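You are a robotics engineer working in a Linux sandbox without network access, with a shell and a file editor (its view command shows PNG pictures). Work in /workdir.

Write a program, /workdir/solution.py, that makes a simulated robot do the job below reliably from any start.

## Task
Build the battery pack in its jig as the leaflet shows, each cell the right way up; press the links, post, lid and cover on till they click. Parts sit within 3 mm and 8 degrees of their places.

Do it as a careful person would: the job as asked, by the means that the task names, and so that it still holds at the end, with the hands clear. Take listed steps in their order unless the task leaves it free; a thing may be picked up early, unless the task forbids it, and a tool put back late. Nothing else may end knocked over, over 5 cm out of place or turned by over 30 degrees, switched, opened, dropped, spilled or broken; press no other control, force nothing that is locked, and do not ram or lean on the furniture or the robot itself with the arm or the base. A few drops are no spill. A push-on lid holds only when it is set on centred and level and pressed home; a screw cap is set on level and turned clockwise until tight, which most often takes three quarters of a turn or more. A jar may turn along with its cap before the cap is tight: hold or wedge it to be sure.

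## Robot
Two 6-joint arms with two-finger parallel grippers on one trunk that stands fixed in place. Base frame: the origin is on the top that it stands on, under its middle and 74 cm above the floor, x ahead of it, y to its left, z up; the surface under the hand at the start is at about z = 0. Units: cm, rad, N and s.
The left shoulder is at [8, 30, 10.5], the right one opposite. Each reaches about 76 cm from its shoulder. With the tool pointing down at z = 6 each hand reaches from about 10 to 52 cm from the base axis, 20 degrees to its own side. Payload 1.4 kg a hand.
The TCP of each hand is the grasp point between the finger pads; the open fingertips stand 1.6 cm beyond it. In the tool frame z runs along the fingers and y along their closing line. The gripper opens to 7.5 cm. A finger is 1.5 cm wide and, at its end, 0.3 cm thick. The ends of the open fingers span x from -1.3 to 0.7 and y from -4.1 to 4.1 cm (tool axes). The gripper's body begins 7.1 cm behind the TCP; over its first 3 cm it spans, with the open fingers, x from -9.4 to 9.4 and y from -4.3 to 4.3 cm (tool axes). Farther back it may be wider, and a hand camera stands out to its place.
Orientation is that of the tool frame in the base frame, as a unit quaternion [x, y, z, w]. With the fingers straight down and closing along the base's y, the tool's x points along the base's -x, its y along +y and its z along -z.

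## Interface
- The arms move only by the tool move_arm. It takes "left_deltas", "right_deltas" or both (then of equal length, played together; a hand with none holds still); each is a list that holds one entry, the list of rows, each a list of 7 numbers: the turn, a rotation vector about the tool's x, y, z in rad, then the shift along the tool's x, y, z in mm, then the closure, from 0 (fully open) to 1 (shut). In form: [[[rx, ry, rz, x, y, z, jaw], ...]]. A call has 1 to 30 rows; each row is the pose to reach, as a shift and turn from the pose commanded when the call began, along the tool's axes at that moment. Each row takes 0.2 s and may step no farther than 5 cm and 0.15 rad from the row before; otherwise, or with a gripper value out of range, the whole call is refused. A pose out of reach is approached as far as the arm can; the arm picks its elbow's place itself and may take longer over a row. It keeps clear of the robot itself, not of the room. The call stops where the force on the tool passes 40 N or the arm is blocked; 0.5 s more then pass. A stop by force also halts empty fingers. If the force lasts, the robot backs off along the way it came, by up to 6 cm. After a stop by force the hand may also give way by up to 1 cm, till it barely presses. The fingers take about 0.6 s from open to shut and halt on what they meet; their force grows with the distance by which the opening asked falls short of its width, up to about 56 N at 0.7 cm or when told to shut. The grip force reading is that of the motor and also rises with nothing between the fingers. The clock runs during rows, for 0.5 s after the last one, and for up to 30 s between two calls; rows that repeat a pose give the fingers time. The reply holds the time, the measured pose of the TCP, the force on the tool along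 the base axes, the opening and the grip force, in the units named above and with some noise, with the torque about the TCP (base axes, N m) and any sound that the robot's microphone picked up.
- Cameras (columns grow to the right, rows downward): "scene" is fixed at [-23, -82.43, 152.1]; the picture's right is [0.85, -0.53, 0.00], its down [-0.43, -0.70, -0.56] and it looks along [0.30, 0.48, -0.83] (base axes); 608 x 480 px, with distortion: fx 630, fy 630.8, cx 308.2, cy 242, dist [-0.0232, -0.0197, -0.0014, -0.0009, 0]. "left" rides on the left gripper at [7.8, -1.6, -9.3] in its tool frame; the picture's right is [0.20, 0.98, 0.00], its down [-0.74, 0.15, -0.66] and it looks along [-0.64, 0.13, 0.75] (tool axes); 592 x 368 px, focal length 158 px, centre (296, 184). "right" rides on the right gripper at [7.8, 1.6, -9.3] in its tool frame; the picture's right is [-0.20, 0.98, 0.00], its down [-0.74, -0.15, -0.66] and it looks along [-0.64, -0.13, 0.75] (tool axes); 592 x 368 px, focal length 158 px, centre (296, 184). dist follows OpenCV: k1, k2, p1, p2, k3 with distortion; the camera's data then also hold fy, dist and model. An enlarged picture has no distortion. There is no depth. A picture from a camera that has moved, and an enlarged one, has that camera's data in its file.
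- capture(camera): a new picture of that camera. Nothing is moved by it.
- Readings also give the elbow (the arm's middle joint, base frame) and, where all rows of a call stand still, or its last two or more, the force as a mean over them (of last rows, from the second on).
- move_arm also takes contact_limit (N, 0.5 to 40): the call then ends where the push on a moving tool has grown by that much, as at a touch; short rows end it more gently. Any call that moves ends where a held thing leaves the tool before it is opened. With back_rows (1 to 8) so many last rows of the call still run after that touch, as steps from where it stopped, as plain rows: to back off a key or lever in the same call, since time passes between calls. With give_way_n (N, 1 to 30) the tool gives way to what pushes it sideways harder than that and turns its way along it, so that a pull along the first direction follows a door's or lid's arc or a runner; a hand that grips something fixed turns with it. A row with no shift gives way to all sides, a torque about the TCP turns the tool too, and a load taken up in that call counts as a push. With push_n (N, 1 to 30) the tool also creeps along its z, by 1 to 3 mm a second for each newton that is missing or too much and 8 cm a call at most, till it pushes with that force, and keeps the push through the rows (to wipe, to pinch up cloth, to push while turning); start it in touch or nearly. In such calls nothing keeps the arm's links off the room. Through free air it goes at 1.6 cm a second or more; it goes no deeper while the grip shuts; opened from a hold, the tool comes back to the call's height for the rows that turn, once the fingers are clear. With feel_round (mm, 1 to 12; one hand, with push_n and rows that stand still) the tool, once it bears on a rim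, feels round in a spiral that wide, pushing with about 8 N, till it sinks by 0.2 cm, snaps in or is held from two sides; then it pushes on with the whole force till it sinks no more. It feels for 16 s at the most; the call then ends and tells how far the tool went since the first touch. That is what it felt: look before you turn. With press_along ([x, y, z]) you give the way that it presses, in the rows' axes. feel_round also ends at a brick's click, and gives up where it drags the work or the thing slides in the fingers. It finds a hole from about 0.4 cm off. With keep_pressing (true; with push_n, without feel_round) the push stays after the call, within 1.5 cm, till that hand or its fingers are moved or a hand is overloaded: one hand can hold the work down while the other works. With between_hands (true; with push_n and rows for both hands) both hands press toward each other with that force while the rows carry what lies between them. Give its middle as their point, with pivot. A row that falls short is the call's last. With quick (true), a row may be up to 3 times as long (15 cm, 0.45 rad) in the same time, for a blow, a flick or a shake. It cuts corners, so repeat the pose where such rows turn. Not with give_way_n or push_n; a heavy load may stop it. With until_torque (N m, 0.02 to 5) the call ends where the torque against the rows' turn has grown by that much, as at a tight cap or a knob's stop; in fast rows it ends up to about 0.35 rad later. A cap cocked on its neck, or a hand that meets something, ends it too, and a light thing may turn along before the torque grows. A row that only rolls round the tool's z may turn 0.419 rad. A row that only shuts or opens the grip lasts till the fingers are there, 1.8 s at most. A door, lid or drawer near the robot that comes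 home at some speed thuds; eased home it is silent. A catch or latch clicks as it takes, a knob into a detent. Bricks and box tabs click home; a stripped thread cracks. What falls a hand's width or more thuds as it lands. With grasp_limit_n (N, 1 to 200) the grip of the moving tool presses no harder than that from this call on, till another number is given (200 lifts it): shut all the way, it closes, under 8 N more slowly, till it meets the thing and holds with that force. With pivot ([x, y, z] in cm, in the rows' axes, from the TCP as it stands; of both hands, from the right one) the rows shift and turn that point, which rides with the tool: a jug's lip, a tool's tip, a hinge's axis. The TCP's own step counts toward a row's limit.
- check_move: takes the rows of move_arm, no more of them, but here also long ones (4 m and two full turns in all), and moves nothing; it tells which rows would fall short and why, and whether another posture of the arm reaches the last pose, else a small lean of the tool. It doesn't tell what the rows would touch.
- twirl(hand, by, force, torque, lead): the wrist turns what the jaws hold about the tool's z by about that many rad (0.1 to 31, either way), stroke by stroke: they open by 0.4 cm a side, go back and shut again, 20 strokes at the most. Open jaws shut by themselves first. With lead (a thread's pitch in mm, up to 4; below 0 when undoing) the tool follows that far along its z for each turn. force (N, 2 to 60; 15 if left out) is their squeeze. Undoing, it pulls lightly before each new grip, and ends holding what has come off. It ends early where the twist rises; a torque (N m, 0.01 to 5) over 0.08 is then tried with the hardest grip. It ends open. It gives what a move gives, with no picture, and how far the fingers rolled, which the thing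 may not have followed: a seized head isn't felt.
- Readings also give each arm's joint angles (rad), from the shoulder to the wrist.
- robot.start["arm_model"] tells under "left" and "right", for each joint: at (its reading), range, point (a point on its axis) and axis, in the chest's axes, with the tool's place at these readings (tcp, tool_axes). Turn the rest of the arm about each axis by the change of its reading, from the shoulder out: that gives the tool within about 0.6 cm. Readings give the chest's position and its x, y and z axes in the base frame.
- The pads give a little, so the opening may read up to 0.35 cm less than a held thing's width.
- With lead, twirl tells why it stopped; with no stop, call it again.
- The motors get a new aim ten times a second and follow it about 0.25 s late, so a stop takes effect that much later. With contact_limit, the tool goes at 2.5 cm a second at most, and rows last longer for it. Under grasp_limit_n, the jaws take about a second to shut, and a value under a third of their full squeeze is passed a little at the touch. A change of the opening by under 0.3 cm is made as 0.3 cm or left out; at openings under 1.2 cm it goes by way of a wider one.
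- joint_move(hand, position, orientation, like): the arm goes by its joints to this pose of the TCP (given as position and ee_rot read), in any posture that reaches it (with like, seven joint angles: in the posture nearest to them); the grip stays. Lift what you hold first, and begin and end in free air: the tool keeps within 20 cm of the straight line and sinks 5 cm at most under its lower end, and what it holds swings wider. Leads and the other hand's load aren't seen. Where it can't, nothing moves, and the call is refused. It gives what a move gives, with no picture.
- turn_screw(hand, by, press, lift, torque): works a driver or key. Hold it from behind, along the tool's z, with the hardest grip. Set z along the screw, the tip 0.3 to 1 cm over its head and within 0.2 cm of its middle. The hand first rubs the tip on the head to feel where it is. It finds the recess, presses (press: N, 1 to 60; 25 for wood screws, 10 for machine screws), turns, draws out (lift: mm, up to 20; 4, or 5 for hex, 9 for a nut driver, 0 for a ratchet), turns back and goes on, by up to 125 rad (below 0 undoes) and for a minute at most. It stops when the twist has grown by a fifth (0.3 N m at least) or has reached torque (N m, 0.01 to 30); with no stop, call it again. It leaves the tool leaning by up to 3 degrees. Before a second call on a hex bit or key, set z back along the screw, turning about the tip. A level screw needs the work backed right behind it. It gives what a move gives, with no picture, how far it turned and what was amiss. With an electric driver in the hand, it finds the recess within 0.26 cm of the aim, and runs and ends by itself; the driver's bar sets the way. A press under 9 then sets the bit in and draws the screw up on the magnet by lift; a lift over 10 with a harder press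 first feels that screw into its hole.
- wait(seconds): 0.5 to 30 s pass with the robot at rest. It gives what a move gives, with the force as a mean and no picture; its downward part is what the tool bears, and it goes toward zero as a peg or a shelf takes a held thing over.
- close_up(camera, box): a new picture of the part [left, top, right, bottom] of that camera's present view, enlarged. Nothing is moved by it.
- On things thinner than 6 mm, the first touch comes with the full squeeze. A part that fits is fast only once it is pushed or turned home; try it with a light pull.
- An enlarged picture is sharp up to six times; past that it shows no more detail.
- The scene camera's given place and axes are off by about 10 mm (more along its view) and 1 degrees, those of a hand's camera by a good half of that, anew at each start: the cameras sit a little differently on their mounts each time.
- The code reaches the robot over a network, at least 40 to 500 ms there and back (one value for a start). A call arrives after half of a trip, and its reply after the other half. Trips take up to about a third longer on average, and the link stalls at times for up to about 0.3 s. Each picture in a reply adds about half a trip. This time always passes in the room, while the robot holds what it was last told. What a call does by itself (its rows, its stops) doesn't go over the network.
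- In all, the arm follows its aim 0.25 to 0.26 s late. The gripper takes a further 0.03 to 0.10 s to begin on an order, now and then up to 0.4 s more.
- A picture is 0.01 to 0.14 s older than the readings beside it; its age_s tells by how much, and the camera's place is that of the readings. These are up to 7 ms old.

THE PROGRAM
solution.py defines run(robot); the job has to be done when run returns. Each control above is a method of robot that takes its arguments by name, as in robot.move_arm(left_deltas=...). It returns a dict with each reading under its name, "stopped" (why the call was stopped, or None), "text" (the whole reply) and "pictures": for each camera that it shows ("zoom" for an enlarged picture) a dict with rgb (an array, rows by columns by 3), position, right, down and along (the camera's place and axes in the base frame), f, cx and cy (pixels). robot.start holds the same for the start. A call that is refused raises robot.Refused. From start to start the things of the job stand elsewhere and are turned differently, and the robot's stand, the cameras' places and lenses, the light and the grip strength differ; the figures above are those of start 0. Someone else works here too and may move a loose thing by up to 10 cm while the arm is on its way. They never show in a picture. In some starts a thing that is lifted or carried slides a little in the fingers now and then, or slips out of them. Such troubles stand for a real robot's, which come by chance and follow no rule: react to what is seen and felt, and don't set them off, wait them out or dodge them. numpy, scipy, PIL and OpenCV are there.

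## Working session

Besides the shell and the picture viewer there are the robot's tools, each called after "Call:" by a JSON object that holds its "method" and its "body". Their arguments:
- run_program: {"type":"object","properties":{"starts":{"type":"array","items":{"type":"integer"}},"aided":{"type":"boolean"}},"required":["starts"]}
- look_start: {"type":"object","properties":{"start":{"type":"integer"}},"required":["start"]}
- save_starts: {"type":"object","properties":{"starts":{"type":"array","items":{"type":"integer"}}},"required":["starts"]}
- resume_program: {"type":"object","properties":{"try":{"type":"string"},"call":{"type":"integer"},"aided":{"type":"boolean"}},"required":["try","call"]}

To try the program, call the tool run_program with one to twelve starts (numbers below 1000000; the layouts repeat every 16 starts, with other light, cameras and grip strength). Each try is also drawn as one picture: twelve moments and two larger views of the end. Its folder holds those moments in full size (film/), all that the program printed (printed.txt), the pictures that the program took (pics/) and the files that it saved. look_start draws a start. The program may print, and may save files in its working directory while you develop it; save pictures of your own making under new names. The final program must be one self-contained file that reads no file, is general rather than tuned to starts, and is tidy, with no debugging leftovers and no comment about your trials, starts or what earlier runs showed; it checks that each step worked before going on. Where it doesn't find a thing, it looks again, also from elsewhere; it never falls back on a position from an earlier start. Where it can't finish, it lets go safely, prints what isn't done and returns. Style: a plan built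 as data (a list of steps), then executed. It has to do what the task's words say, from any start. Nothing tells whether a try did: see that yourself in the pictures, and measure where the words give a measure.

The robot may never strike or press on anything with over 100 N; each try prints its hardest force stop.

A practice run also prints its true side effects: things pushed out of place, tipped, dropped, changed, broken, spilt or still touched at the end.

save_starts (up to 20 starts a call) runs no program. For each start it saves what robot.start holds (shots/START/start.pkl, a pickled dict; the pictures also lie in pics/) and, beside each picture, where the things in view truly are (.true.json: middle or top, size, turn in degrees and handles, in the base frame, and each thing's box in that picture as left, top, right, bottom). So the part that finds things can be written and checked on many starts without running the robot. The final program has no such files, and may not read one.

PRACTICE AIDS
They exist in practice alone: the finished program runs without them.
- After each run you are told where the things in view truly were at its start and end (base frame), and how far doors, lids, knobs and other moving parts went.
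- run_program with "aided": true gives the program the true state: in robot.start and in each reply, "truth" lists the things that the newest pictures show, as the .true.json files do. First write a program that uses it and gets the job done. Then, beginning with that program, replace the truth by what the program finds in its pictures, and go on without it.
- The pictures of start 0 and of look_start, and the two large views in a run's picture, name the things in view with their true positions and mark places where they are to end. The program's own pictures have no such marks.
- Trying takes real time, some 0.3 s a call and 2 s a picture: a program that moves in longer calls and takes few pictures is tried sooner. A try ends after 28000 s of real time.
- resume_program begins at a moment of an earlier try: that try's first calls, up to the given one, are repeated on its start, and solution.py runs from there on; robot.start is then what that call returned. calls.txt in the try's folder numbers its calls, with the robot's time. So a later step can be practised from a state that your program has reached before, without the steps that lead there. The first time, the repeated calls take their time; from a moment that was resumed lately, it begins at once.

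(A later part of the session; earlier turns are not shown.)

```bash
cd /workdir && wc -l src/* && cat dev/mk.sh && cat src/a_geometry.py src/b_shapes.py src/c_parts.py
```

```text
  153 src/a_geometry.py
  137 src/b_shapes.py
  169 src/c_parts.py
  187 src/d_vision.py
  241 src/e_arm.py
  272 src/f_sight.py
  109 src/g_ground.py
  205 src/h_planner.py
  325 src/i_skills.py
   34 src/j_plan.py
 1832 total
#!/bin/bash
cd /workdir; cat src/?_*.py "$@" > solution.py; python3 -c "
import time;t=time.time();exec(compile(''.join(open(f).read() for f in sorted(__import__('glob').glob('/workdir/src/?_*.py'))),'s','exec'));print('import %.1fs'%(time.time()-t))"; python3 -m py_compile solution.py; date
"""Builds the battery pack in its jig.

The hand cameras find the parts by colour and measure them by fitting edge
models. One Kalman filter holds the poses of the parts together with the errors
of both arms. A planner picks arm and grasp for each step of PLAN, with a stop on
the table where a part has to be turned or handed on. Units: cm, rad, N.
"""
import contextlib
import itertools
import math
from dataclasses import dataclass

import cv2
import numpy as np
from scipy.spatial.transform import Rotation

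cv2.setNumThreads(1)
PI = math.pi
X, Y, Z = range(3)
EYE = np.eye(4)


class Trouble(Exception):
    """A move did not go as it should."""


class Hopeless(Exception):
    """The job cannot be finished."""


# ---------------------------------------------------------------- geometry

def spin(axis, angle):
    """Turns about X, Y or Z as 4x4 poses, for one angle or an array of them."""
    angle = np.asarray(angle, float)
    pose = np.tile(EYE, angle.shape + (1, 1))
    i, j = (axis + 1) % 3, (axis + 2) % 3
    pose[..., i, i] = pose[..., j, j] = np.cos(angle)
    pose[..., j, i] = np.sin(angle)
    pose[..., i, j] = -pose[..., j, i]
    return pose


def shift(x=0.0, y=0.0, z=0.0):
    offset = np.stack(np.broadcast_arrays(x, y, z), -1)
    pose = np.tile(EYE, offset.shape[:-1] + (1, 1))
    pose[..., :3, 3] = offset
    return pose


def inverse(pose):
    return np.linalg.inv(pose)


def nudge(step):
    """The pose for a rotation vector and a shift, given as six numbers."""
    step = np.array(step, float)
    pose = shift(*np.moveaxis(step[..., 3:], -1, 0))
    turns = Rotation.from_rotvec(step[..., :3].reshape(-1, 3)).as_matrix()
    pose[..., :3, :3] = turns.reshape(pose[..., :3, :3].shape)
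    return pose


def offset(first, second):
    """The six numbers that nudge one pose into another, in the axes of the first."""
    step = inverse(first) @ second
    turns = Rotation.from_matrix(step[..., :3, :3].reshape(-1, 3, 3)).as_rotvec()
    return np.concatenate([turns.reshape(step[..., :3, 3].shape), step[..., :3, 3]], -1)


def carry(pose, points):
    return points @ np.swapaxes(pose[..., :3, :3], -1, -2) + pose[..., None, :3, 3]


def length(vectors):
    return np.linalg.norm(vectors, axis=-1)


def unit(vectors):
    return vectors / np.maximum(length(vectors), 1e-12)[..., None]


def squared(pose):
    """The same pose with exactly orthogonal axes."""
    return nudge(offset(EYE, pose))


def grid(*axes):
    return np.stack(np.meshgrid(*axes, indexing="ij"), -1).reshape(-1, len(axes))


# ---------------------------------------------------------------- kinematics

SIDES = {"left": 1, "right": -1}
DOWN = spin(Y, PI)
UPPER_ARM, FOREARM, WRIST, CRANK = 26.4, 25.22, 7.4, 0.2402
TCP = shift(4.4, 0, 16.63)
LOWEST = np.array([-1.75, -1.2, 0.45, -1.536, -1.536, -2.059])
HIGHEST = np.array([1.75, 2.0, 2.9, 1.536, 1.536, 2.059])
FULL_GAP = 7.5


def shoulder(side):
    return shift(6, 30 * SIDES[side], 10.5)


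def camera_mount(side):
    sign = SIDES[side]
    return shift(7.78, -1.61 * sign, -9.28) @ spin(Z, PI / 2 - 0.2043 * sign) @ spin(X, -0.7163)


def links(side, joints):
    """Poses of the elbow, the wrist's two joints and the tool."""
    q = np.moveaxis(joints, -1, 0)
    elbow = shoulder(side) @ spin(Z, q[0]) @ shift(2) @ spin(Y, q[1] - PI / 2) @ shift(UPPER_ARM)
    pitch = elbow @ spin(Y, q[2] - CRANK) @ shift(FOREARM)
    wrist = pitch @ spin(Y, q[3] + CRANK) @ shift(WRIST)
    tool = wrist @ spin(Y, -PI / 2) @ spin(X, q[4]) @ spin(Z, q[5]) @ DOWN @ TCP
    return elbow, pitch, wrist, tool


def forward(side, joints):
    return links(side, joints)[-1]


def backward(side, tool):
    """Joint angles for tool poses; out of reach, the elbow comes out below its range."""
    wrist = inverse(shoulder(side)) @ tool @ inverse(TCP)
    heading = np.arctan2(wrist[..., 1, 3], wrist[..., 0, 3])
    wrist = spin(Z, -heading) @ wrist
    along = wrist[..., :3, 2]
    slope = np.arctan2(along[..., 0], -along[..., 2]) - PI / 2
    out = wrist[..., 0, 3] - 2 - WRIST * np.cos(slope)
    up = wrist[..., 2, 3] - WRIST * np.sin(slope)
    span = np.clip(np.hypot(out, up), 3, UPPER_ARM + FOREARM - 1e-6)
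    aim = np.arctan2(up, out)
    upper = aim + np.arccos((span ** 2 + UPPER_ARM ** 2 - FOREARM ** 2) / (2 * span * UPPER_ARM))
    lower = aim - np.arccos((span ** 2 + FOREARM ** 2 - UPPER_ARM ** 2) / (2 * span * FOREARM))
    swing = np.arcsin(np.clip(along[..., 1], -1, 1))
    rest = spin(X, -swing) @ spin(Y, slope + PI / 2) @ wrist @ DOWN
    roll = np.arctan2(rest[..., 1, 0], rest[..., 0, 0])
    return np.stack([heading, PI / 2 - upper, CRANK + upper - lower, lower - slope - CRANK, swing, roll], -1)


def joint_room(joints):
    """How far the nearest joint is from the end of its range."""
    return np.minimum(joints - LOWEST, HIGHEST - joints).min(-1)


def over_table(side, heading, radius, height, roll=0.0, tilt=0.0):
    """A tool pose given round the arm's own axis; headings count toward the robot's middle."""
    foot = shift(*shoulder(side)[:2, 3]) @ spin(Z, -SIDES[side] * heading)
    return foot @ shift(radius, 0, height) @ spin(Y, -tilt) @ spin(Z, -SIDES[side] * roll) @ DOWN


# ---------------------------------------------------------------- shapes

def slab(size_x, size_y, radius, levels, x=0.0, y=0.0):
    """Outlines of a rounded box, one for each level (height, inset)."""
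    arc = (np.arange(4)[:, None] + np.linspace(0, 1, 5)).ravel() * PI / 2
    corners = np.repeat([[1, 1], [-1, 1], [-1, -1], [1, -1]], 5, 0) * [size_x / 2 - radius, size_y / 2 - radius]
    return np.array([np.c_[corners + [x, y] + (radius - inset) * np.c_[np.cos(arc), np.sin(arc)], np.full(20, z)]
                     for z, inset in levels])


def rod(radius, levels, x=0.0, y=0.0, sides=32):
    arc = (np.arange(sides) + 0.5) * 2 * PI / sides
    ring = np.c_[np.cos(arc), np.sin(arc)] * 1.003
    return np.array([np.c_[[x, y] + (radius - inset) * ring, np.full(sides, z)] for z, inset in levels])


def block(*levels):
    """Rectangular outlines, one for each level (x0, x1, y0, y1, height)."""
    return np.array([[[x1, y1, z], [x0, y1, z], [x0, y0, z], [x1, y0, z]] for x0, x1, y0, y1, z in levels], float)


def box(x0, x1, y0, y1, *heights):
    return block(*[(x0, x1, y0, y1, z) for z in heights])


def plain(*heights):
    return [(z, 0.0) for z in heights]


def facing(outline):
    centred = outline - outline.mean(0)
    return unit(np.cross(centred, np.roll(centred, -1, 0)).sum(0))


@dataclass
class Solid:
    """A convex body through a stack of outlines; without foot or top, that outline draws no edge."""
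    paint: str
    outlines: np.ndarray
    creases: bool = False
    foot: bool = True
    top: bool = True

    def __post_init__(self):
        here, ahead = self.outlines, np.roll(self.outlines, -1, 1)
        self.walls = unit(np.cross(ahead[:-1] - here[:-1] + ahead[1:] - here[1:], here[1:] - here[:-1]))
        self.up = facing(here[0])
        self.normals = np.r_[self.walls.reshape(-1, 3), [-self.up, self.up]]
        self.depths = (self.normals * np.r_[here[:-1].reshape(-1, 3), here[[0, -1], 0]]).sum(1)
        self.corners = here.reshape(-1, 3)

    def edges(self):
        """Rows of start, end, the normals on both sides, and whether it shows as a crease."""
        here, ahead = self.outlines, np.roll(self.outlines, -1, 1)
        cap = np.tile(self.up, (1, here.shape[1], 1))
        faces = np.concatenate([-cap, self.walls, cap])
        level = np.dstack([here, ahead, faces[:-1], faces[1:]])[1 - self.foot:len(here) - 1 + self.top]
        rising = np.dstack([here[:-1], here[1:], np.roll(self.walls, 1, 1), self.walls])
        rows = np.concatenate([level, rising]).reshape(-1, 12)
        return np.c_[rows, ((rows[:, 6:9] * rows[:, 9:]).sum(1) < 0.87) & self.creases]

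    def triangles(self):
        here, ahead = self.outlines, np.roll(self.outlines, -1, 1)
        hubs = np.broadcast_to(here.mean(1, keepdims=True), here.shape)
        sets = [(here[:-1], ahead[:-1], ahead[1:]), (here[:-1], ahead[1:], here[1:]),
                (hubs[0], ahead[0], here[0]), (hubs[-1], here[-1], ahead[-1])]
        return np.concatenate([np.stack(corners, -2).reshape(-1, 3, 3) for corners in sets])

    def contains(self, points, margin=0.0):
        return (points @ self.normals.T < self.depths + margin).all(-1)

    def hides(self, points, eye, margin):
        room = self.depths + margin - points @ self.normals.T
        rate = (eye - points) @ self.normals.T
        with np.errstate(all="ignore"):
            reach = room / rate
        enter, leave = np.where(rate < 0, reach, -1).max(1), np.where(rate > 0, reach, 1).min(1)
        return (enter < leave) & (leave * length(eye - points) > 0.03)


@dataclass
class Mark:
    """A flat convex patch: a label, or the mouth of a hole."""
    paint: str
    outline: np.ndarray

    def __post_init__(self):
        self.outline = self.outline.reshape(-1, 3)
        self.up = facing(self.outline)

    def edges(self):
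        ups = np.tile(self.up, (len(self.outline), 2))
        return np.c_[self.outline, np.roll(self.outline, -1, 0), ups, np.ones(len(ups))]

    def covers(self, points):
        inward = np.cross(self.up, np.roll(self.outline, -1, 0) - self.outline)
        inside = (points @ inward.T > (inward * self.outline).sum(1)).all(1)
        return inside & (np.abs((points - self.outline[0]) @ self.up) < 0.1)


def scatter(triangles, count):
    """Evenly spread points on triangles, with their normals, triangle numbers and area each."""
    across = np.cross(triangles[:, 1] - triangles[:, 0], triangles[:, 2] - triangles[:, 0])
    total = np.cumsum(length(across) / 2)
    index = np.searchsorted(total, (np.arange(count) + 0.5) / count * total[-1])
    u, v = np.sqrt(np.arange(count) * 0.7548777 % 1), np.arange(count) * 0.5698403 % 1
    points = np.einsum("kn,nkj->nj", [1 - u, u * (1 - v), u * v], triangles[index])
    return points, unit(across)[index], index, total[-1] / count


class Shape:
    """What a thing looks like: its edges, and spots of paint all over its surface."""

    def __init__(self, *pieces):
        self.solids = [piece for piece in pieces if isinstance(piece, Solid)]
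        self.edges = np.concatenate([piece.edges() for piece in pieces])
        self.corners = np.concatenate([solid.corners for solid in self.solids])
        self.middle = (self.corners.min(0) + self.corners.max(0)) / 2
        self.radius = length(self.corners - self.middle).max()
        triangles = [solid.triangles() for solid in self.solids]
        spots, normals, index, self.spot_area = scatter(np.concatenate(triangles), int(300 + 130 * self.radius))
        paints = np.repeat([solid.paint for solid in self.solids], [len(t) for t in triangles]).astype(object)[index]
        for piece in pieces:
            if isinstance(piece, Mark):
                paints[piece.covers(spots)] = piece.paint
        shown = ~np.any([solid.contains(spots + 0.02 * normals) for solid in self.solids], 0) & (paints != "any")
        self.spots, self.normals, self.paints = spots[shown], normals[shown], paints[shown]

    def hides(self, points, eye, margin=-0.015):
        """Which points this shape hides from the eye, all in its own axes."""
        near = length(np.cross(unit(points - eye), self.middle - eye)) < self.radius + 1
        hidden = np.zeros(len(points), bool)
        if near.any():
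            hidden[near] = np.any([solid.hides(points[near], eye, margin) for solid in self.solids], 0)
        return hidden


# ---------------------------------------------------------------- the parts

HOLES = [((column - 2) * 2.7, row * 1.3) for column in range(5) for row in (1, -1)]
LINK_FINS = [(-1.35, 1.3), (-1.35, -1.3), (4.05, 1.3), (4.05, -1.3)]
POST_FIN, SENSOR_HOLE = (-5.4, 0.0), (1.35, 0.0)
POCKETS = [(4.2 * column, y) for column in range(-2, 3) for y in (-2.7, 2.7)]


def base_shape():
    fin = block((-0.125, 0.125, -0.5, 0.5, 3.0), (-0.125, 0.125, -0.5, 0.5, 5.2), (-0.075, 0.075, -0.45, 0.45, 5.4))
    fins = [shift(*at) for at in LINK_FINS] + [shift(*POST_FIN) @ spin(Z, PI / 2)]
    labels = [spin(Z, turn) @ shift(2.484 * k, -2.8) @ spin(X, PI / 2) for k in range(-2, 3) for turn in (0, PI)]
    return Shape(Solid("teal", slab(13.9, 5.6, 0.92, plain(0.16, 2.47)), creases=True),
                 Solid("teal", slab(13.5, 5.2, 0.7, plain(2.47, 3.0)), creases=True, foot=False),
                 Solid("yellow", box(-7.7, -6.85, -0.7, 0.7, 0.2, 2.0), creases=True),
                 *[Solid("teal", carry(pose, fin), foot=False) for pose in fins],
                 *[Mark("teal", rod(1.162, plain(2.96), *at)) for at in HOLES],
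                 Mark("teal", rod(0.442, plain(2.96), *SENSOR_HOLE)),
                 *[Mark("any", carry(pose, box(-1, 1, 1.28, 2.07, 0))) for pose in labels])


def jig_shape():
    def rail(paint, turn, start, end, inner):
        levels = [(start, end, inner + cut, inner + 0.81, z) for cut, z in ((0, 0.4), (0, 1.2), (0.2, 1.4))]
        return Solid(paint, carry(spin(Z, turn), block(*levels)), creases=True)
    return Shape(Solid("steel", slab(19.55, 8.77, 0.48, plain(0.23, 0.36))), Solid("any", box(-1, 1, -1, 1, 0, 0.23)),
                 rail("steel", 0, -6, 6, 2.855), rail("steel", PI, -6, 6, 2.855), rail("steel", -PI / 2, -2.8, 2.8, 7),
                 rail("yellow", PI / 2, 0.8, 2.8, 7), rail("yellow", PI / 2, -2.8, -0.8, 7),
                 *[Solid("any", rod(0.48, plain(0.5, 0.8), x, y, sides=6)) for x in (-8.9, 8.9) for y in (-3.41, 3.41)])


def rack_shape():
    return Shape(Solid("wood", slab(20.8, 9.2, 0.42, plain(0, 1.25)), creases=True),
                 *[Solid("any", box(x - 0.8, x + 0.8, -0.88, 0.88, 0, 0.15)) for x in (-11.2, 11.2)],
                 *[Mark("any", rod(1.195, plain(1.25), *at)) for at in POCKETS])


def stand_shape():
    return Shape(Solid("wood", slab(3.22, 3.22, 0.42, plain(0, 1.45)), creases=True),
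                 Solid("metal", box(-3.2, 3.2, -0.88, 0.88, 0, 0.12)), Mark("any", rod(0.477, plain(1.45))),
                 *[Solid("any", rod(0.47, plain(0.22, 0.55), x, sides=6)) for x in (-2.5, 2.5)])


def sensor_shape():
    return Shape(Solid("metal", rod(0.4, [(0, 0.08), (0.08, 0), (2.9, 0)]), creases=True),
                 Solid("white", rod(0.4, [(2.9, 0), (4.12, 0), (4.2, 0.08)]), foot=False))


def cell_shape():
    return Shape(Solid("green", rod(1.12, [(0, 0.05), (0.05, 0), (3.38, 0)]), top=False),
                 Solid("red", rod(1.122, plain(3.38, 4.1)), creases=True),
                 Solid("green", rod(1.12, [(4.1, 0), (4.23, 0), (4.28, 0.08)]), foot=False),
                 Mark("red", rod(0.977, plain(4.29))), Mark("metal", rod(0.49, plain(4.29))),
                 Mark("metal", rod(0.94, plain(0))[:, ::-1]))


def link_shape():
    return Shape(Solid("orange", slab(4.4, 1.6, 0.5, [(0, 0), (0.9, 0), (0.94, 0.04)])),
                 Mark("any", box(-0.156, 0.156, -0.537, 0.537, 0.94)),
                 *[Mark("metal", box(x - 0.796, x + 0.796, -0.398, 0.398, 0.98)) for x in (-1.2, 1.2)])


def post_shape():
    return Shape(Solid("black", slab(2.0, 2.6, 0.35, [(0.95, 0), (4.44, 0), (4.6, 0.16)]), foot=False),
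                 Solid("black", box(-1, 1, -1.3, 1.3, 0, 0.95)),
                 Solid("black", slab(1.6, 0.95, 0.15, plain(0, 0.95), y=1.725)),
                 Solid("red", slab(1.6, 0.95, 0.15, plain(0, 0.95), y=-1.725)))


def lid_shape():
    return Shape(Solid("teal", slab(14.1, 5.75, 0.93, [(0, 0), (3.45, 0), (3.6, 0.15)])),
                 Mark("hole", box(-6.46, -4.38, -1.32, 1.32, 3.6)))


def cover_shape():
    return Shape(Solid("yellow", slab(2.53, 3.13, 0.53, [(0, 0), (2.08, 0), (2.2, 0.12)])))


def finger_solids(gap, root=-4.0):
    """Both fingers at this opening, in the tool's axes, from the tips back to the given z."""
    tip, waist = np.array([-0.58, 0.65, 0, 0.285, 1.6]), np.array([-2.85, 0.7, 0.06, 0.73, -1.14])
    back = waist + np.array([0.9, -0.035, -0.067, -0.38, 1]) * (root - waist[4])
    solids = []
    for outlines, top in ((block(back, waist), False), (block(waist, tip), True)):
        outlines = outlines + [0, gap / 2, 0]
        solids += [Solid("black", side, foot=False, top=top) for side in (outlines, outlines[:, ::-1] * [1, -1, 1])]
    return solids


GRIPPER_BODY = Solid("black", box(-9.4, 0.9, -4.3, 4.3, -12.0, -6.9))


@dataclass
class Grasp:
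    """Where the tool stands in a part's own axes, how wide the part is there, and how poor a hold it is."""
    pose: np.ndarray
    width: float
    cost: float


def grasps(width, turns, pads, leans, upside_down=False):
    """Grasps across the part's y, turned about its z, with the pads at (x, z, cost), leaning by some degrees."""
    flip = spin(Y, PI) if upside_down else EYE
    return [Grasp(spin(Z, turn) @ shift(x, 0, z) @ flip @ spin(Y, math.radians(lean)) @ DOWN @ shift(z=-1.0), width, cost)
            for turn in turns for x, z, cost in pads for lean in leans]


def fan(degrees, step):
    return np.arange(-degrees, degrees + 1, step)


@dataclass(eq=False)
class Kind:
    """A sort of thing: the paints that give it away, the ways it rests on a table, the turns about its z that
    leave it the same, and the grasps that hold it. The first few rests (parks) will do for setting it down."""
    name: str
    shape: Shape
    clues: tuple = ()
    count: int = 1
    rests: tuple = (EYE,)
    twins: int = 1
    grasps: tuple = ()
    parks: int = 1

    def __post_init__(self):
        self.paint = self.shape.solids[0].paint
        self.twins = spin(Z, np.arange(self.twins) * 2 * PI / self.twins)
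        rests = np.array(self.rests)
        corners = carry(rests, self.shape.corners)
        middles = carry(rests, self.shape.middle[None])[:, 0]
        self.rests = shift(-middles[:, X], -middles[:, Y], -corners[..., Z].min(1)) @ rests
        self.lies = np.concatenate([self.turned(rest) for rest in self.rests])
        fingers = {width: Shape(*finger_solids(width + 0.4)).spots for width in {grasp.width for grasp in self.grasps}}
        self.grasps = [grasp for grasp in self.grasps if not any(
            solid.contains(carry(grasp.pose, fingers[grasp.width]), 0.15).any() for solid in self.shape.solids)]

    def turned(self, rest):
        """A rest at each heading that looks different, in steps of 30 degrees."""
        count = 12 // len(self.twins) if abs(rest[Z, Z]) > 0.5 else 12
        return spin(Z, np.arange(count) * PI / 6) @ rest


BOTH, ACROSS = (0, PI), (PI / 2, -PI / 2)
FLIPPED, ON_SIDES = spin(Y, PI), (spin(Y, PI / 2), spin(Y, -PI / 2))
JIG = Kind("jig", jig_shape(), ("steel",))
RACK = Kind("rack", rack_shape(), ("wood",), twins=2)
STAND = Kind("sensor stand", stand_shape(), ("wood",), twins=2)
BASE = Kind("base", base_shape(), ("teal",), grasps=grasps(
    5.6, BOTH, [(x, z, abs(x) / 4 + z - 2) for x in fan(4, 2) for z in (2.0, 2.3)], fan(30, 10)))
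LID = Kind("lid", lid_shape(), ("teal",), grasps=grasps(
    5.75, BOTH, [(x, 2.2, abs(x) / 3) for x in fan(4, 2)], fan(30, 10)))
COVER = Kind("cover", cover_shape(), ("yellow",), twins=2, grasps=(
    grasps(3.13, [0], [(0, 1.3, 0)], fan(40, 10)) + grasps(2.53, [PI / 2], [(0, 1.3, 0)], fan(40, 10))))
LINK = Kind("link", link_shape(), ("orange", "wood"), count=4, twins=2, grasps=(
    grasps(1.6, [0], [(0, 1.0, 0), (0, 1.12, 0.8)], fan(45, 5))
    + grasps(4.4, [PI / 2], [(0, 1.0, 1.0), (0, 1.12, 1.8)], fan(40, 10))))
STEEP = np.array([40, 45, 50, 55, 60, 70, 80, 90, 100, 110, 120, 130])
POST = Kind("post", post_shape(), ("black",), rests=(EYE, *ON_SIDES), parks=3, grasps=(
    grasps(2.6, BOTH, [(0, 3.3, 0)], fan(30, 10)) + grasps(2.0, ACROSS, [(0, 3.3, 0)], fan(30, 10))
    + [grasp for side in (1, -1) for grasp in grasps(2.6, BOTH, [(0.25 * side, 3.4, 0.2)], side * STEEP)
       + grasps(4.4, BOTH, [(0.25 * side, 0.5, 1.0)], side * STEEP[4:])]))
CELL = Kind("cell", cell_shape(), ("green", "red"), count=10, rests=(EYE, FLIPPED, ON_SIDES[0]), twins=12, parks=2, grasps=(
    grasps(2.2, [0], [(0, 3.7, 0)], fan(60, 6)) + grasps(2.2, [0], [(0, 0.6, 0)], fan(60, 6), upside_down=True)))
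SENSOR = Kind("sensor", sensor_shape(), ("white",), rests=(EYE, ON_SIDES[0]), twins=12, grasps=(
    grasps(0.8, [0], [(0, 3.5, 0)], fan(30, 6))
    + [grasp for side in (1, -1) for grasp in grasps(0.8, [0], [(0.45 * side, 3.5, 1.0)], side * STEEP[:5])]))
KINDS = (JIG, RACK, BASE, LID, STAND, COVER, LINK, POST, CELL, SENSOR)
```

```bash
cd /workdir && cat src/d_vision.py src/e_arm.py
```

```text
# ---------------------------------------------------------------- vision

# For each paint: its palest and deepest tint (log of red and of blue over green), the
# scatter of the tint, and the range of its log brightness against the table's.
PAINTS = {
    "teal": ((-0.55, -0.07), (-1.5, -0.12), 0.07, (-2.2, 0.5)),
    "green": ((-0.45, -0.55), (-0.85, -0.8), 0.1, (-1.8, 0.5)),
    "wood": ((0.2, -0.33), (0.36, -0.7), 0.04, (-1.0, 0.7)),
    "yellow": ((0.18, -0.7), (0.27, -2.1), 0.045, (-1.3, 0.7)),
    "orange": ((0.4, -0.55), (0.68, -1.5), 0.06, (-1.2, 0.6)),
    "red": ((0.6, -0.08), (1.6, -0.25), 0.1, (-1.6, 0.4)),
    "steel": ((0.0, 0.02), (-0.04, 0.14), 0.04, (-0.9, 0.5)),
    "metal": ((0.0, 0.0), (-0.03, 0.1), 0.05, (-1.0, 1.2)),
    "white": ((0.0, 0.0), (0.05, -0.08), 0.04, (0.1, 1.2)),
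    "black": ((0.0, 0.02), (-0.06, -0.03), 0.06, (-3.0, -0.2)),
    "hole": ((0.0, 0.0), (-0.6, -0.1), 0.15, (-4.0, -1.4)),
}
RANDOM = np.random.default_rng(0)


def disc(radius):
    return cv2.getStructuringElement(cv2.MORPH_ELLIPSE, (2 * int(radius) + 1,) * 2)


def tints(rgb):
    logs = np.log(cv2.GaussianBlur(rgb.astype(np.float32), (0, 0), 0.7) + 6)
    return np.dstack([logs[..., 0] - logs[..., 1], logs[..., 2] - logs[..., 1], logs.mean(2)])


def paint_distance(tint, pale, deep, spread, brightness):
    along = np.float32(deep) - np.float32(pale)
    away = tint[..., :2] - np.float32(pale)
    away -= np.clip(away @ along / (along @ along + 1e-9), 0, 1)[..., None] * along
    outside = tint[..., 2] - np.clip(tint[..., 2], *brightness)
    return np.sqrt((away[..., 0] ** 2 + away[..., 1] ** 2) / spread ** 2 + (outside / 0.12) ** 2)


class Picture:
    """One picture of a hand camera; all poses given to it are in the camera's axes."""

    def __init__(self, data, balance, table):
        self.rgb, self.focal = data["rgb"], data["f"]
        self.centre = np.array([data["cx"], data["cy"]]) - 0.5
        self.size = np.array(self.rgb.shape[1::-1])
        self.smooth = cv2.GaussianBlur(self.rgb.astype(np.float32), (0, 0), 0.7)
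        self.tint = tints(self.rgb) - np.float32(balance)
        self.off_table = paint_distance(self.tint, table * 0.85, table * 1.3, 0.04, (-1.4, 0.6))
        self.covered = np.zeros(self.rgb.shape[:2], bool)
        self.scores = {}

    def project(self, points):
        return self.focal * points[..., :2] / np.maximum(points[..., 2:], 0.5) + self.centre

    def rays(self, pixels):
        return np.c_[(pixels - self.centre) / self.focal, np.ones(len(pixels))]

    def inside(self, pixels, border=0):
        return ((pixels >= border) & (pixels <= self.size - 1 - border)).all(-1)

    def index(self, pixels):
        pixels = np.clip(np.rint(pixels), 0, self.size - 1).astype(int)
        return pixels[..., 1], pixels[..., 0]

    def mask(self, placed, grow=0):
        """The pixels that groups of solids at their poses take up."""
        mask = np.zeros(self.rgb.shape[:2], np.uint8)
        for solids, pose in placed:
            for solid in solids:
                corners = carry(pose, solid.corners)
                if (corners[:, 2] > 1).any():
                    hull = cv2.convexHull(np.rint(self.project(corners)).astype(np.int32))
                    cv2.fillConvexPoly(mask, hull, 1)
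                    cv2.polylines(mask, [hull], True, 1, 1 + 2 * int(grow))
        return mask > 0

    def score(self, paint):
        """From 1 where a pixel shows this paint to -1 where it does not."""
        if paint not in self.scores:
            distance = paint_distance(self.tint, *PAINTS[paint])
            self.scores[paint] = np.clip(np.minimum(3, self.off_table) - distance, -1, 1) * ~self.covered
        return self.scores[paint]

    def paint_match(self, shape, poses, chosen=slice(None)):
        """For each pose, the area in pixels that shows the right paint less the area that does not,
        and the whole area in view. A shape's rarer paints count more."""
        spots, paints = carry(poses, shape.spots[chosen]), shape.paints[chosen]
        normals = shape.normals[chosen] @ np.swapaxes(poses[..., :3, :3], -1, -2)
        pixels = self.project(spots)
        rows, columns = self.index(pixels)
        area = np.maximum(-(spots * normals).sum(-1), 0) / np.maximum(spots[..., 2], 2) ** 3
        area *= shape.spot_area * self.focal ** 2 * (self.inside(pixels) & ~self.covered[rows, columns])
        match = whole = np.zeros(poses.shape[:-2])
        for paint in set(paints):
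            some = paints == paint
            weight = area[..., some] * (1 if paint == shape.solids[0].paint else 2)
            match = match + (weight * self.score(paint)[rows[..., some], columns[..., some]]).sum(-1)
            whole = whole + weight.sum(-1)
        return match, whole

    def climb(self, shape, poses, steps, chosen=slice(None), tries=48, rounds=9):
        """Random search from each pose for the best match of paint; steps holds, for each, a matrix
        that turns unit noise into a likely nudge."""
        count = np.arange(len(poses))
        noise = np.zeros((len(poses), 6))
        scale = 30 / max(self.paint_match(shape, poses, chosen)[1].max(), 30)
        for size in np.geomspace(1.3, 0.06, rounds):
            trial = noise[:, None] + size * RANDOM.normal(size=(len(poses), tries, 6)) * (np.arange(tries) > 0)[:, None]
            moved = poses[:, None] @ nudge(trial @ np.swapaxes(steps, 1, 2))
            match = self.paint_match(shape, moved, chosen)[0]
            best = (match * scale - 0.25 * (trial ** 2).sum(-1)).argmax(1)
            noise = trial[count, best]
        return moved[count, best], match[count, best]

    def blur(self, shape, pose, spread):
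        """By how many pixels the shape's corners may be off, for this spread of its pose."""
        corners = shape.corners[::7]
        moved = self.project(carry(pose @ nudge(0.1 * np.linalg.cholesky(spread).T), corners))
        return 10 * np.sqrt((length(moved - self.project(carry(pose, corners))) ** 2).sum(0).mean())

    @staticmethod
    def unhidden(shape, pose, points, others, itself=True):
        seen = ~shape.hides(points, inverse(pose)[:3, 3]) if itself else np.ones(len(points), bool)
        for other, other_pose in others:
            back = inverse(other_pose)
            seen[seen] = ~other.hides(carry(back @ pose, points[seen]), back[:3, 3], 0.01)
        return seen

    def outline(self, shape, pose, others, spacing=4.0):
        """Points along the shape's visible edges, with the edges' directions."""
        edges = shape.edges
        toward = inverse(pose)[:3, 3] - edges[:, :3]
        one, other = (toward * edges[:, 6:9]).sum(1) > 0, (toward * edges[:, 9:12]).sum(1) > 0
        edges = edges[(one != other) | (one & (edges[:, 12] > 0))]
        spans = length(self.project(carry(pose, edges[:, 3:6])) - self.project(carry(pose, edges[:, :3])))
        ends = np.r_[0, np.cumsum(np.minimum(spans, 1500))]
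        marks = np.arange(spacing / 2, ends[-1], spacing)
        index = np.searchsorted(ends, marks) - 1
        along = edges[index, 3:6] - edges[index, :3]
        points = edges[index, :3] + ((marks - ends[index]) / np.diff(ends)[index])[:, None] * along
        pixels = self.project(carry(pose, points))
        keep = self.inside(pixels, 4) & ~self.covered[self.index(pixels)]
        keep[keep] = self.unhidden(shape, pose, points[keep], others)
        return points[keep], unit(along[keep])

    def nearest_edges(self, pixels, across, reach):
        """How far across each pixel the likeliest edge lies, and how clear it is (0 to 1)."""
        steps = np.arange(-reach - 1, reach + 1.01, 0.5)
        lines = pixels[:, None] + steps[:, None] * across[:, None]
        along = across[:, None, ::-1] * [-1, 1]
        profile = sum(cv2.remap(self.smooth, np.float32(lines + k * along), None, cv2.INTER_LINEAR,
                                borderMode=cv2.BORDER_REPLICATE) for k in (-1.5, 0, 1.5)) / 3
        change = profile[:, 2:] - profile[:, :-2]
        grey = change.mean(2, keepdims=True)
        slope = np.sqrt(grey[..., 0] ** 2 + 2 * ((change - grey) ** 2).sum(2))
        before, here, after, steps = slope[:, :-2], slope[:, 1:-1], slope[:, 2:], steps[2:-2]
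        merit = ((here >= before) & (here > after)) * np.minimum(here, 25) * np.exp(-(steps / reach) ** 2)
        best = np.arange(len(pixels)), merit.argmax(1)
        bend = np.minimum(before[best] - 2 * here[best] + after[best], -1e-6)
        clarity = np.clip((here[best] - 3) / 7, 0, 1) * (merit[best] > 0)
        return steps[best[1]] + np.clip(0.25 * (before[best] - after[best]) / bend, -0.5, 0.5), clarity

    def fit(self, shape, pose, expected, spread, others=()):
        """Draws the shape's edges onto the picture's, from a pose near by. Gives the pose, what the
        picture tells about it (an information matrix) and the share of the edges that were met."""
        prior = np.linalg.inv(spread)
        for turn, reach in enumerate((9, 7, 5, 4, 3, 2.5, 2, 2)):
            if turn % 3 == 0:
                points, along = self.outline(shape, pose, others)
            if len(points) < 12:
                return pose, np.zeros((6, 6)), 0.0
            pixels = self.project(carry(pose, points))
            across = unit(self.project(carry(pose, points + 0.01 * along)) - pixels)[:, ::-1] * [1, -1]
            distance, clarity = self.nearest_edges(pixels, across, reach)
            targets, scale = pixels + across * distance[:, None], max(0.9, reach / 2.5)
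            for _ in range(3):
                seen = carry(pose, points)
                miss = ((self.project(seen) - targets) * across).sum(1)
                pull = np.c_[across, -(across * seen[:, :2]).sum(1) / seen[:, 2]] * self.focal / seen[:, 2:]
                pull = pull @ pose[:3, :3]
                slopes = np.c_[np.cross(points, pull), pull]
                weights = 0.3 * clarity / (scale * (1 + (miss / scale) ** 2)) ** 2
                information = slopes.T @ (slopes * weights[:, None])
                push = slopes.T @ (weights * miss) + prior @ offset(expected, pose)
                pose = pose @ nudge(-np.linalg.solve(information + prior, push))
        return pose, information, float((clarity * (np.abs(miss) < 1.1)).mean())


# ---------------------------------------------------------------- arms and things

# An arm's errors, as likely sizes: its foot's pose, joint offsets, play, the TCP, the camera's mount.
FOOT, OFFSETS, PLAY, TIP, MOUNT = slice(0, 6), slice(6, 12), slice(12, 18), slice(18, 21), slice(21, 27)
ARM_DOUBT = np.r_[[0.02] * 3, [0.7] * 3, [0.03] * 6, 0.0025, [0.0015] * 2, [0.003] * 3, 0.08, 0.02, 0.08,
                  [0.006] * 3, [0.55] * 3]
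# How far each joint trails its command, and a stir in the plane that swells and dies away.
FRICTION = np.array([4, 13, 6.5, 3.5, 4, 5.5]) / 1000
STIR = np.sin(np.linspace(0.4, PI, 17)) * np.array([np.cos(1.15 * np.arange(17)), np.sin(1.15 * np.arange(17))])


class Arm:
    """One arm. Poses given to it are true poses; it turns them into the robot's own by its errors."""

    def __init__(self, robot, side):
        self.robot, self.side = robot, side
        self.errors, self.slots = np.zeros(len(ARM_DOUBT)), None
        self.closure, self.clicked, self.held, self.width = 0.0, False, None, 0.0
        self.balance = self.table = None
        self.note(robot.start)
        self.aim = self.joints_at_look = self.joints

    def note(self, reply):
        pose = shift(*reply[self.side + "_position"])
        pose[:3, :3] = Rotation.from_quat(reply[self.side + "_ee_rot"]).as_matrix()
        self.joints = backward(self.side, pose)
        self.gap, self.push = reply[self.side + "_finger_gap"], reply[self.side + "_ft_force"][Z]

    def dropped(self):
        return self.held is not None and self.gap < 0.4

    def correct(self, step):
        self.errors += step

    def foot(self, errors):
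        return shoulder(self.side) @ nudge(errors[..., FOOT]) @ inverse(shoulder(self.side))

    def axis(self):
        return (self.foot(self.errors) @ shoulder(self.side))[:2, 3]

    def place(self, joints=None, errors=None):
        """The true pose of the tool."""
        joints = self.joints if joints is None else joints
        errors = self.errors if errors is None else errors
        tool = forward(self.side, joints + errors[..., OFFSETS] + errors[..., PLAY])
        return self.foot(errors) @ tool @ shift(*errors[..., TIP].T)

    def distance(self, pose):
        """How far the tool is from a pose; height counts less."""
        return length((self.place() - pose)[:3, 3] * [1, 1, 0.45])

    def mount(self, errors=None):
        return camera_mount(self.side) @ nudge((self.errors if errors is None else errors)[..., MOUNT])

    def eye(self, joints=None):
        return self.place(joints) @ self.mount()

    def joints_for(self, poses):
        own = inverse(self.foot(self.errors)) @ poses @ shift(*-self.errors[TIP])
        return backward(self.side, own) - self.errors[OFFSETS] - self.errors[PLAY]

    def play(self, rows, **options):
        """Commands rows of joint angles; tells whether it got to the end without a touch."""
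        for first in range(0, len(rows), 30):
            some = rows[first:first + 30]
            steps = offset(forward(self.side, self.aim), forward(self.side, some)) * [1, 1, 1, 10, 10, 10]
            deltas = [step + [self.closure] for step in steps.tolist()]
            try:
                reply = self.robot.move_arm(**{self.side + "_deltas": [deltas]}, **options)
            except self.robot.Refused as refusal:
                raise Trouble(refusal) from None
            self.note(reply)
            self.clicked |= any(sound in reply["text"].partition("heard:")[2] for sound in ("click", "snap"))
            stopped, short = reply["stopped"] or "", " short" in reply["text"]
            self.aim = self.joints if stopped or short else some[-1]
            if "as much as was asked" in stopped:
                return False
            if stopped or self.dropped():
                raise Trouble(stopped or f"the {self.held.kind.name} has left the fingers")
            if short and self.distance(self.place(some[-1])) > 1:
                raise Trouble("the arm fell short")
        return True

    def spaced(self, path, pace):
        """Rows along a path of joint angles (a function of 0 to 1), easing in and out."""
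        for count in itertools.count(2):
            share = np.linspace(0, 1, count)
            rows = path((share - 0.1 * np.sin(2 * PI * share))[:, None])
            poses = forward(self.side, rows)
            steps = offset(poses[:-1], poses[1:])
            if length(steps[:, :3]).max() < 0.11 and length(steps[:, 3:]).max() < pace:
                return rows[1:]

    def line(self, joints, pose, pace):
        start = self.place(joints)
        step = offset(start, pose)
        return self.spaced(lambda share: self.joints_for(start @ nudge(share * step)), pace)

    def lead(self, rows, free=True, **options):
        """Moves through rows with each joint's command ahead of it by its friction. In free air, what
        is left over at the end tells how far the arm stands off its command."""
        if np.abs(self.aim - self.joints).max() > 0.04:
            self.relax()
        ahead, commands = self.aim - self.joints, []
        for before, row in zip([self.joints, *rows], rows):
            ahead = np.clip(ahead + 5 * (row - before), -FRICTION, FRICTION)
            commands.append(row + ahead)
        arrived = self.play(np.array(commands), **options)
        if arrived and free:
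            self.aim = self.aim + 0.6 * (self.joints - rows[-1])
        return arrived

    def follow(self, stations):
        """Goes by the joints from station to station."""
        self.lead(np.concatenate([self.spaced(lambda share: start + share * (end - start), 3.6)
                                  for start, end in zip([self.joints, *stations], stations)]))

    def slide(self, pose, pace=1.0, **options):
        """Goes in a straight line; tells whether it got there."""
        return self.lead(self.line(self.joints, pose, pace), **options)

    def feel_down(self, pose):
        """Goes down to a pose, unless it touches something twice at the same height."""
        touched = np.inf
        while not self.slide(pose, contact_limit=9) and self.place()[Z, 3] - pose[Z, 3] > 0.4:
            if touched - self.place()[Z, 3] < 0.25:
                return False
            touched = self.place()[Z, 3]
        return True

    def reach(self, pose, within):
        """Goes to a pose, and again while it is farther off than that; tells whether it came near."""
        for _ in range(4):
            if self.distance(pose) > within:
                self.slide(pose)
        return self.distance(pose) < 3 * within

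    def rise(self, height):
        self.slide(shift(z=height) @ self.place())

    def lean(self, pose, stir=0.0):
        """Aims at a pose beyond what the tool touches, and stirs round it that far."""
        rows = self.line(self.aim, pose, 0.4)
        self.play(np.r_[rows, self.joints_for(shift(*stir * STIR) @ pose)] if stir else rows)

    def relax(self):
        start, end = self.aim, self.joints
        self.play(self.spaced(lambda share: start + share * (end - start), 1.0))

    def open_to(self, gap):
        closure = float(np.clip(1 - gap / FULL_GAP, 0, 1))
        if closure != self.closure:
            self.closure = closure
            self.play(self.aim[None])


class Thing:
    """A thing on the bench. Its pose is in its holder's axes (a hand, or the thing that it is built
    onto), or the table's; it is None while the thing has to be looked for."""

    def __init__(self, kind):
        self.kind, self.shape = kind, kind.shape
        self.pose = self.holder = self.slots = None

    @property
    def loose(self):
        return bool(self.kind.grasps) and self.holder is None

    def place(self):
        return self.pose if self.holder is None else self.holder.place() @ self.pose

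    def middle(self):
        return carry(self.place(), self.shape.middle[None])[0]

    def correct(self, step):
        if self.pose is not None:
            self.pose = self.pose @ nudge(step)


def doubt(pose, turns, shifts):
    """The spread of a pose in its own axes, for likely turns and shifts along the axes that it is given in."""
    back = np.kron(np.eye(2), pose[:3, :3].T) * np.r_[turns, shifts]
    return back @ back.T


class Belief:
    """A Kalman filter over the errors of the arms and the poses of the things."""

    def __init__(self, arms, things):
        self.members, size = [*arms, *things], 0
        for member in self.members:
            count = len(ARM_DOUBT) if member in arms else 6
            member.slots, size = np.arange(size, size + count), size + count
        self.spread = np.zeros((size, size))
        for arm in arms:
            self.restart(arm, np.diag(ARM_DOUBT ** 2))

    def restart(self, member, spread):
        self.spread[member.slots] = self.spread[:, member.slots] = 0
        self.loosen(member, spread)

    def loosen(self, member, spread):
        self.spread[np.ix_(member.slots, member.slots)] += spread

    def forget_play(self, arm):
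        """The farther an arm has gone since its last look, the less is known about its play."""
        way = length(arm.joints - arm.joints_at_look)
        kept = 0.85 * math.exp(-way / 0.4) if way > 1e-4 else 1.0
        slots, arm.joints_at_look = arm.slots[PLAY], arm.joints
        arm.errors[PLAY] *= kept
        self.spread[slots] *= kept
        self.spread[:, slots] *= kept
        self.spread[slots, slots] += (1 - kept ** 2) * ARM_DOUBT[PLAY] ** 2

    def expect(self, arm, thing):
        """The thing's pose for the arm's camera, how that hangs on the state, and its spread."""
        tiny, world = 1e-5, thing.place()
        seen = inverse(arm.eye()) @ world
        errors = arm.errors + tiny * np.eye(len(ARM_DOUBT))
        tools = arm.place() if thing.holder is arm else arm.place(errors=errors)
        slopes = np.zeros((6, len(self.spread)))
        slopes[:, arm.slots] = offset(seen, inverse(tools @ arm.mount(errors)) @ world).T / tiny
        member = thing
        while isinstance(member, Thing) and member.slots is not None:
            place = member.place()
            slopes[:, member.slots] = offset(world, place @ nudge(tiny * np.eye(6)) @ inverse(place) @ world).T / tiny
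            member = member.holder
        radius, sight = thing.shape.radius, inverse(seen)[:3, 3] - thing.shape.middle
        spread = slopes @ self.spread @ slopes.T + np.diag([(0.001 + 0.01 / radius) ** 2] * 3 + [1e-4] * 3)
        spread[3:, 3:] += np.outer(sight, sight) * (0.0005 + 0.008 / radius) ** 2
        return seen, slopes, spread

    def learn(self, slopes, spread, step, information):
        prior = np.linalg.inv(spread)
        gain = self.spread @ slopes.T @ prior
        self.spread -= gain @ (spread - np.linalg.inv(prior + information)) @ gain.T
        self.spread = (self.spread + self.spread.T) / 2
        for member in self.members:
            member.correct(gain[member.slots] @ step)
```

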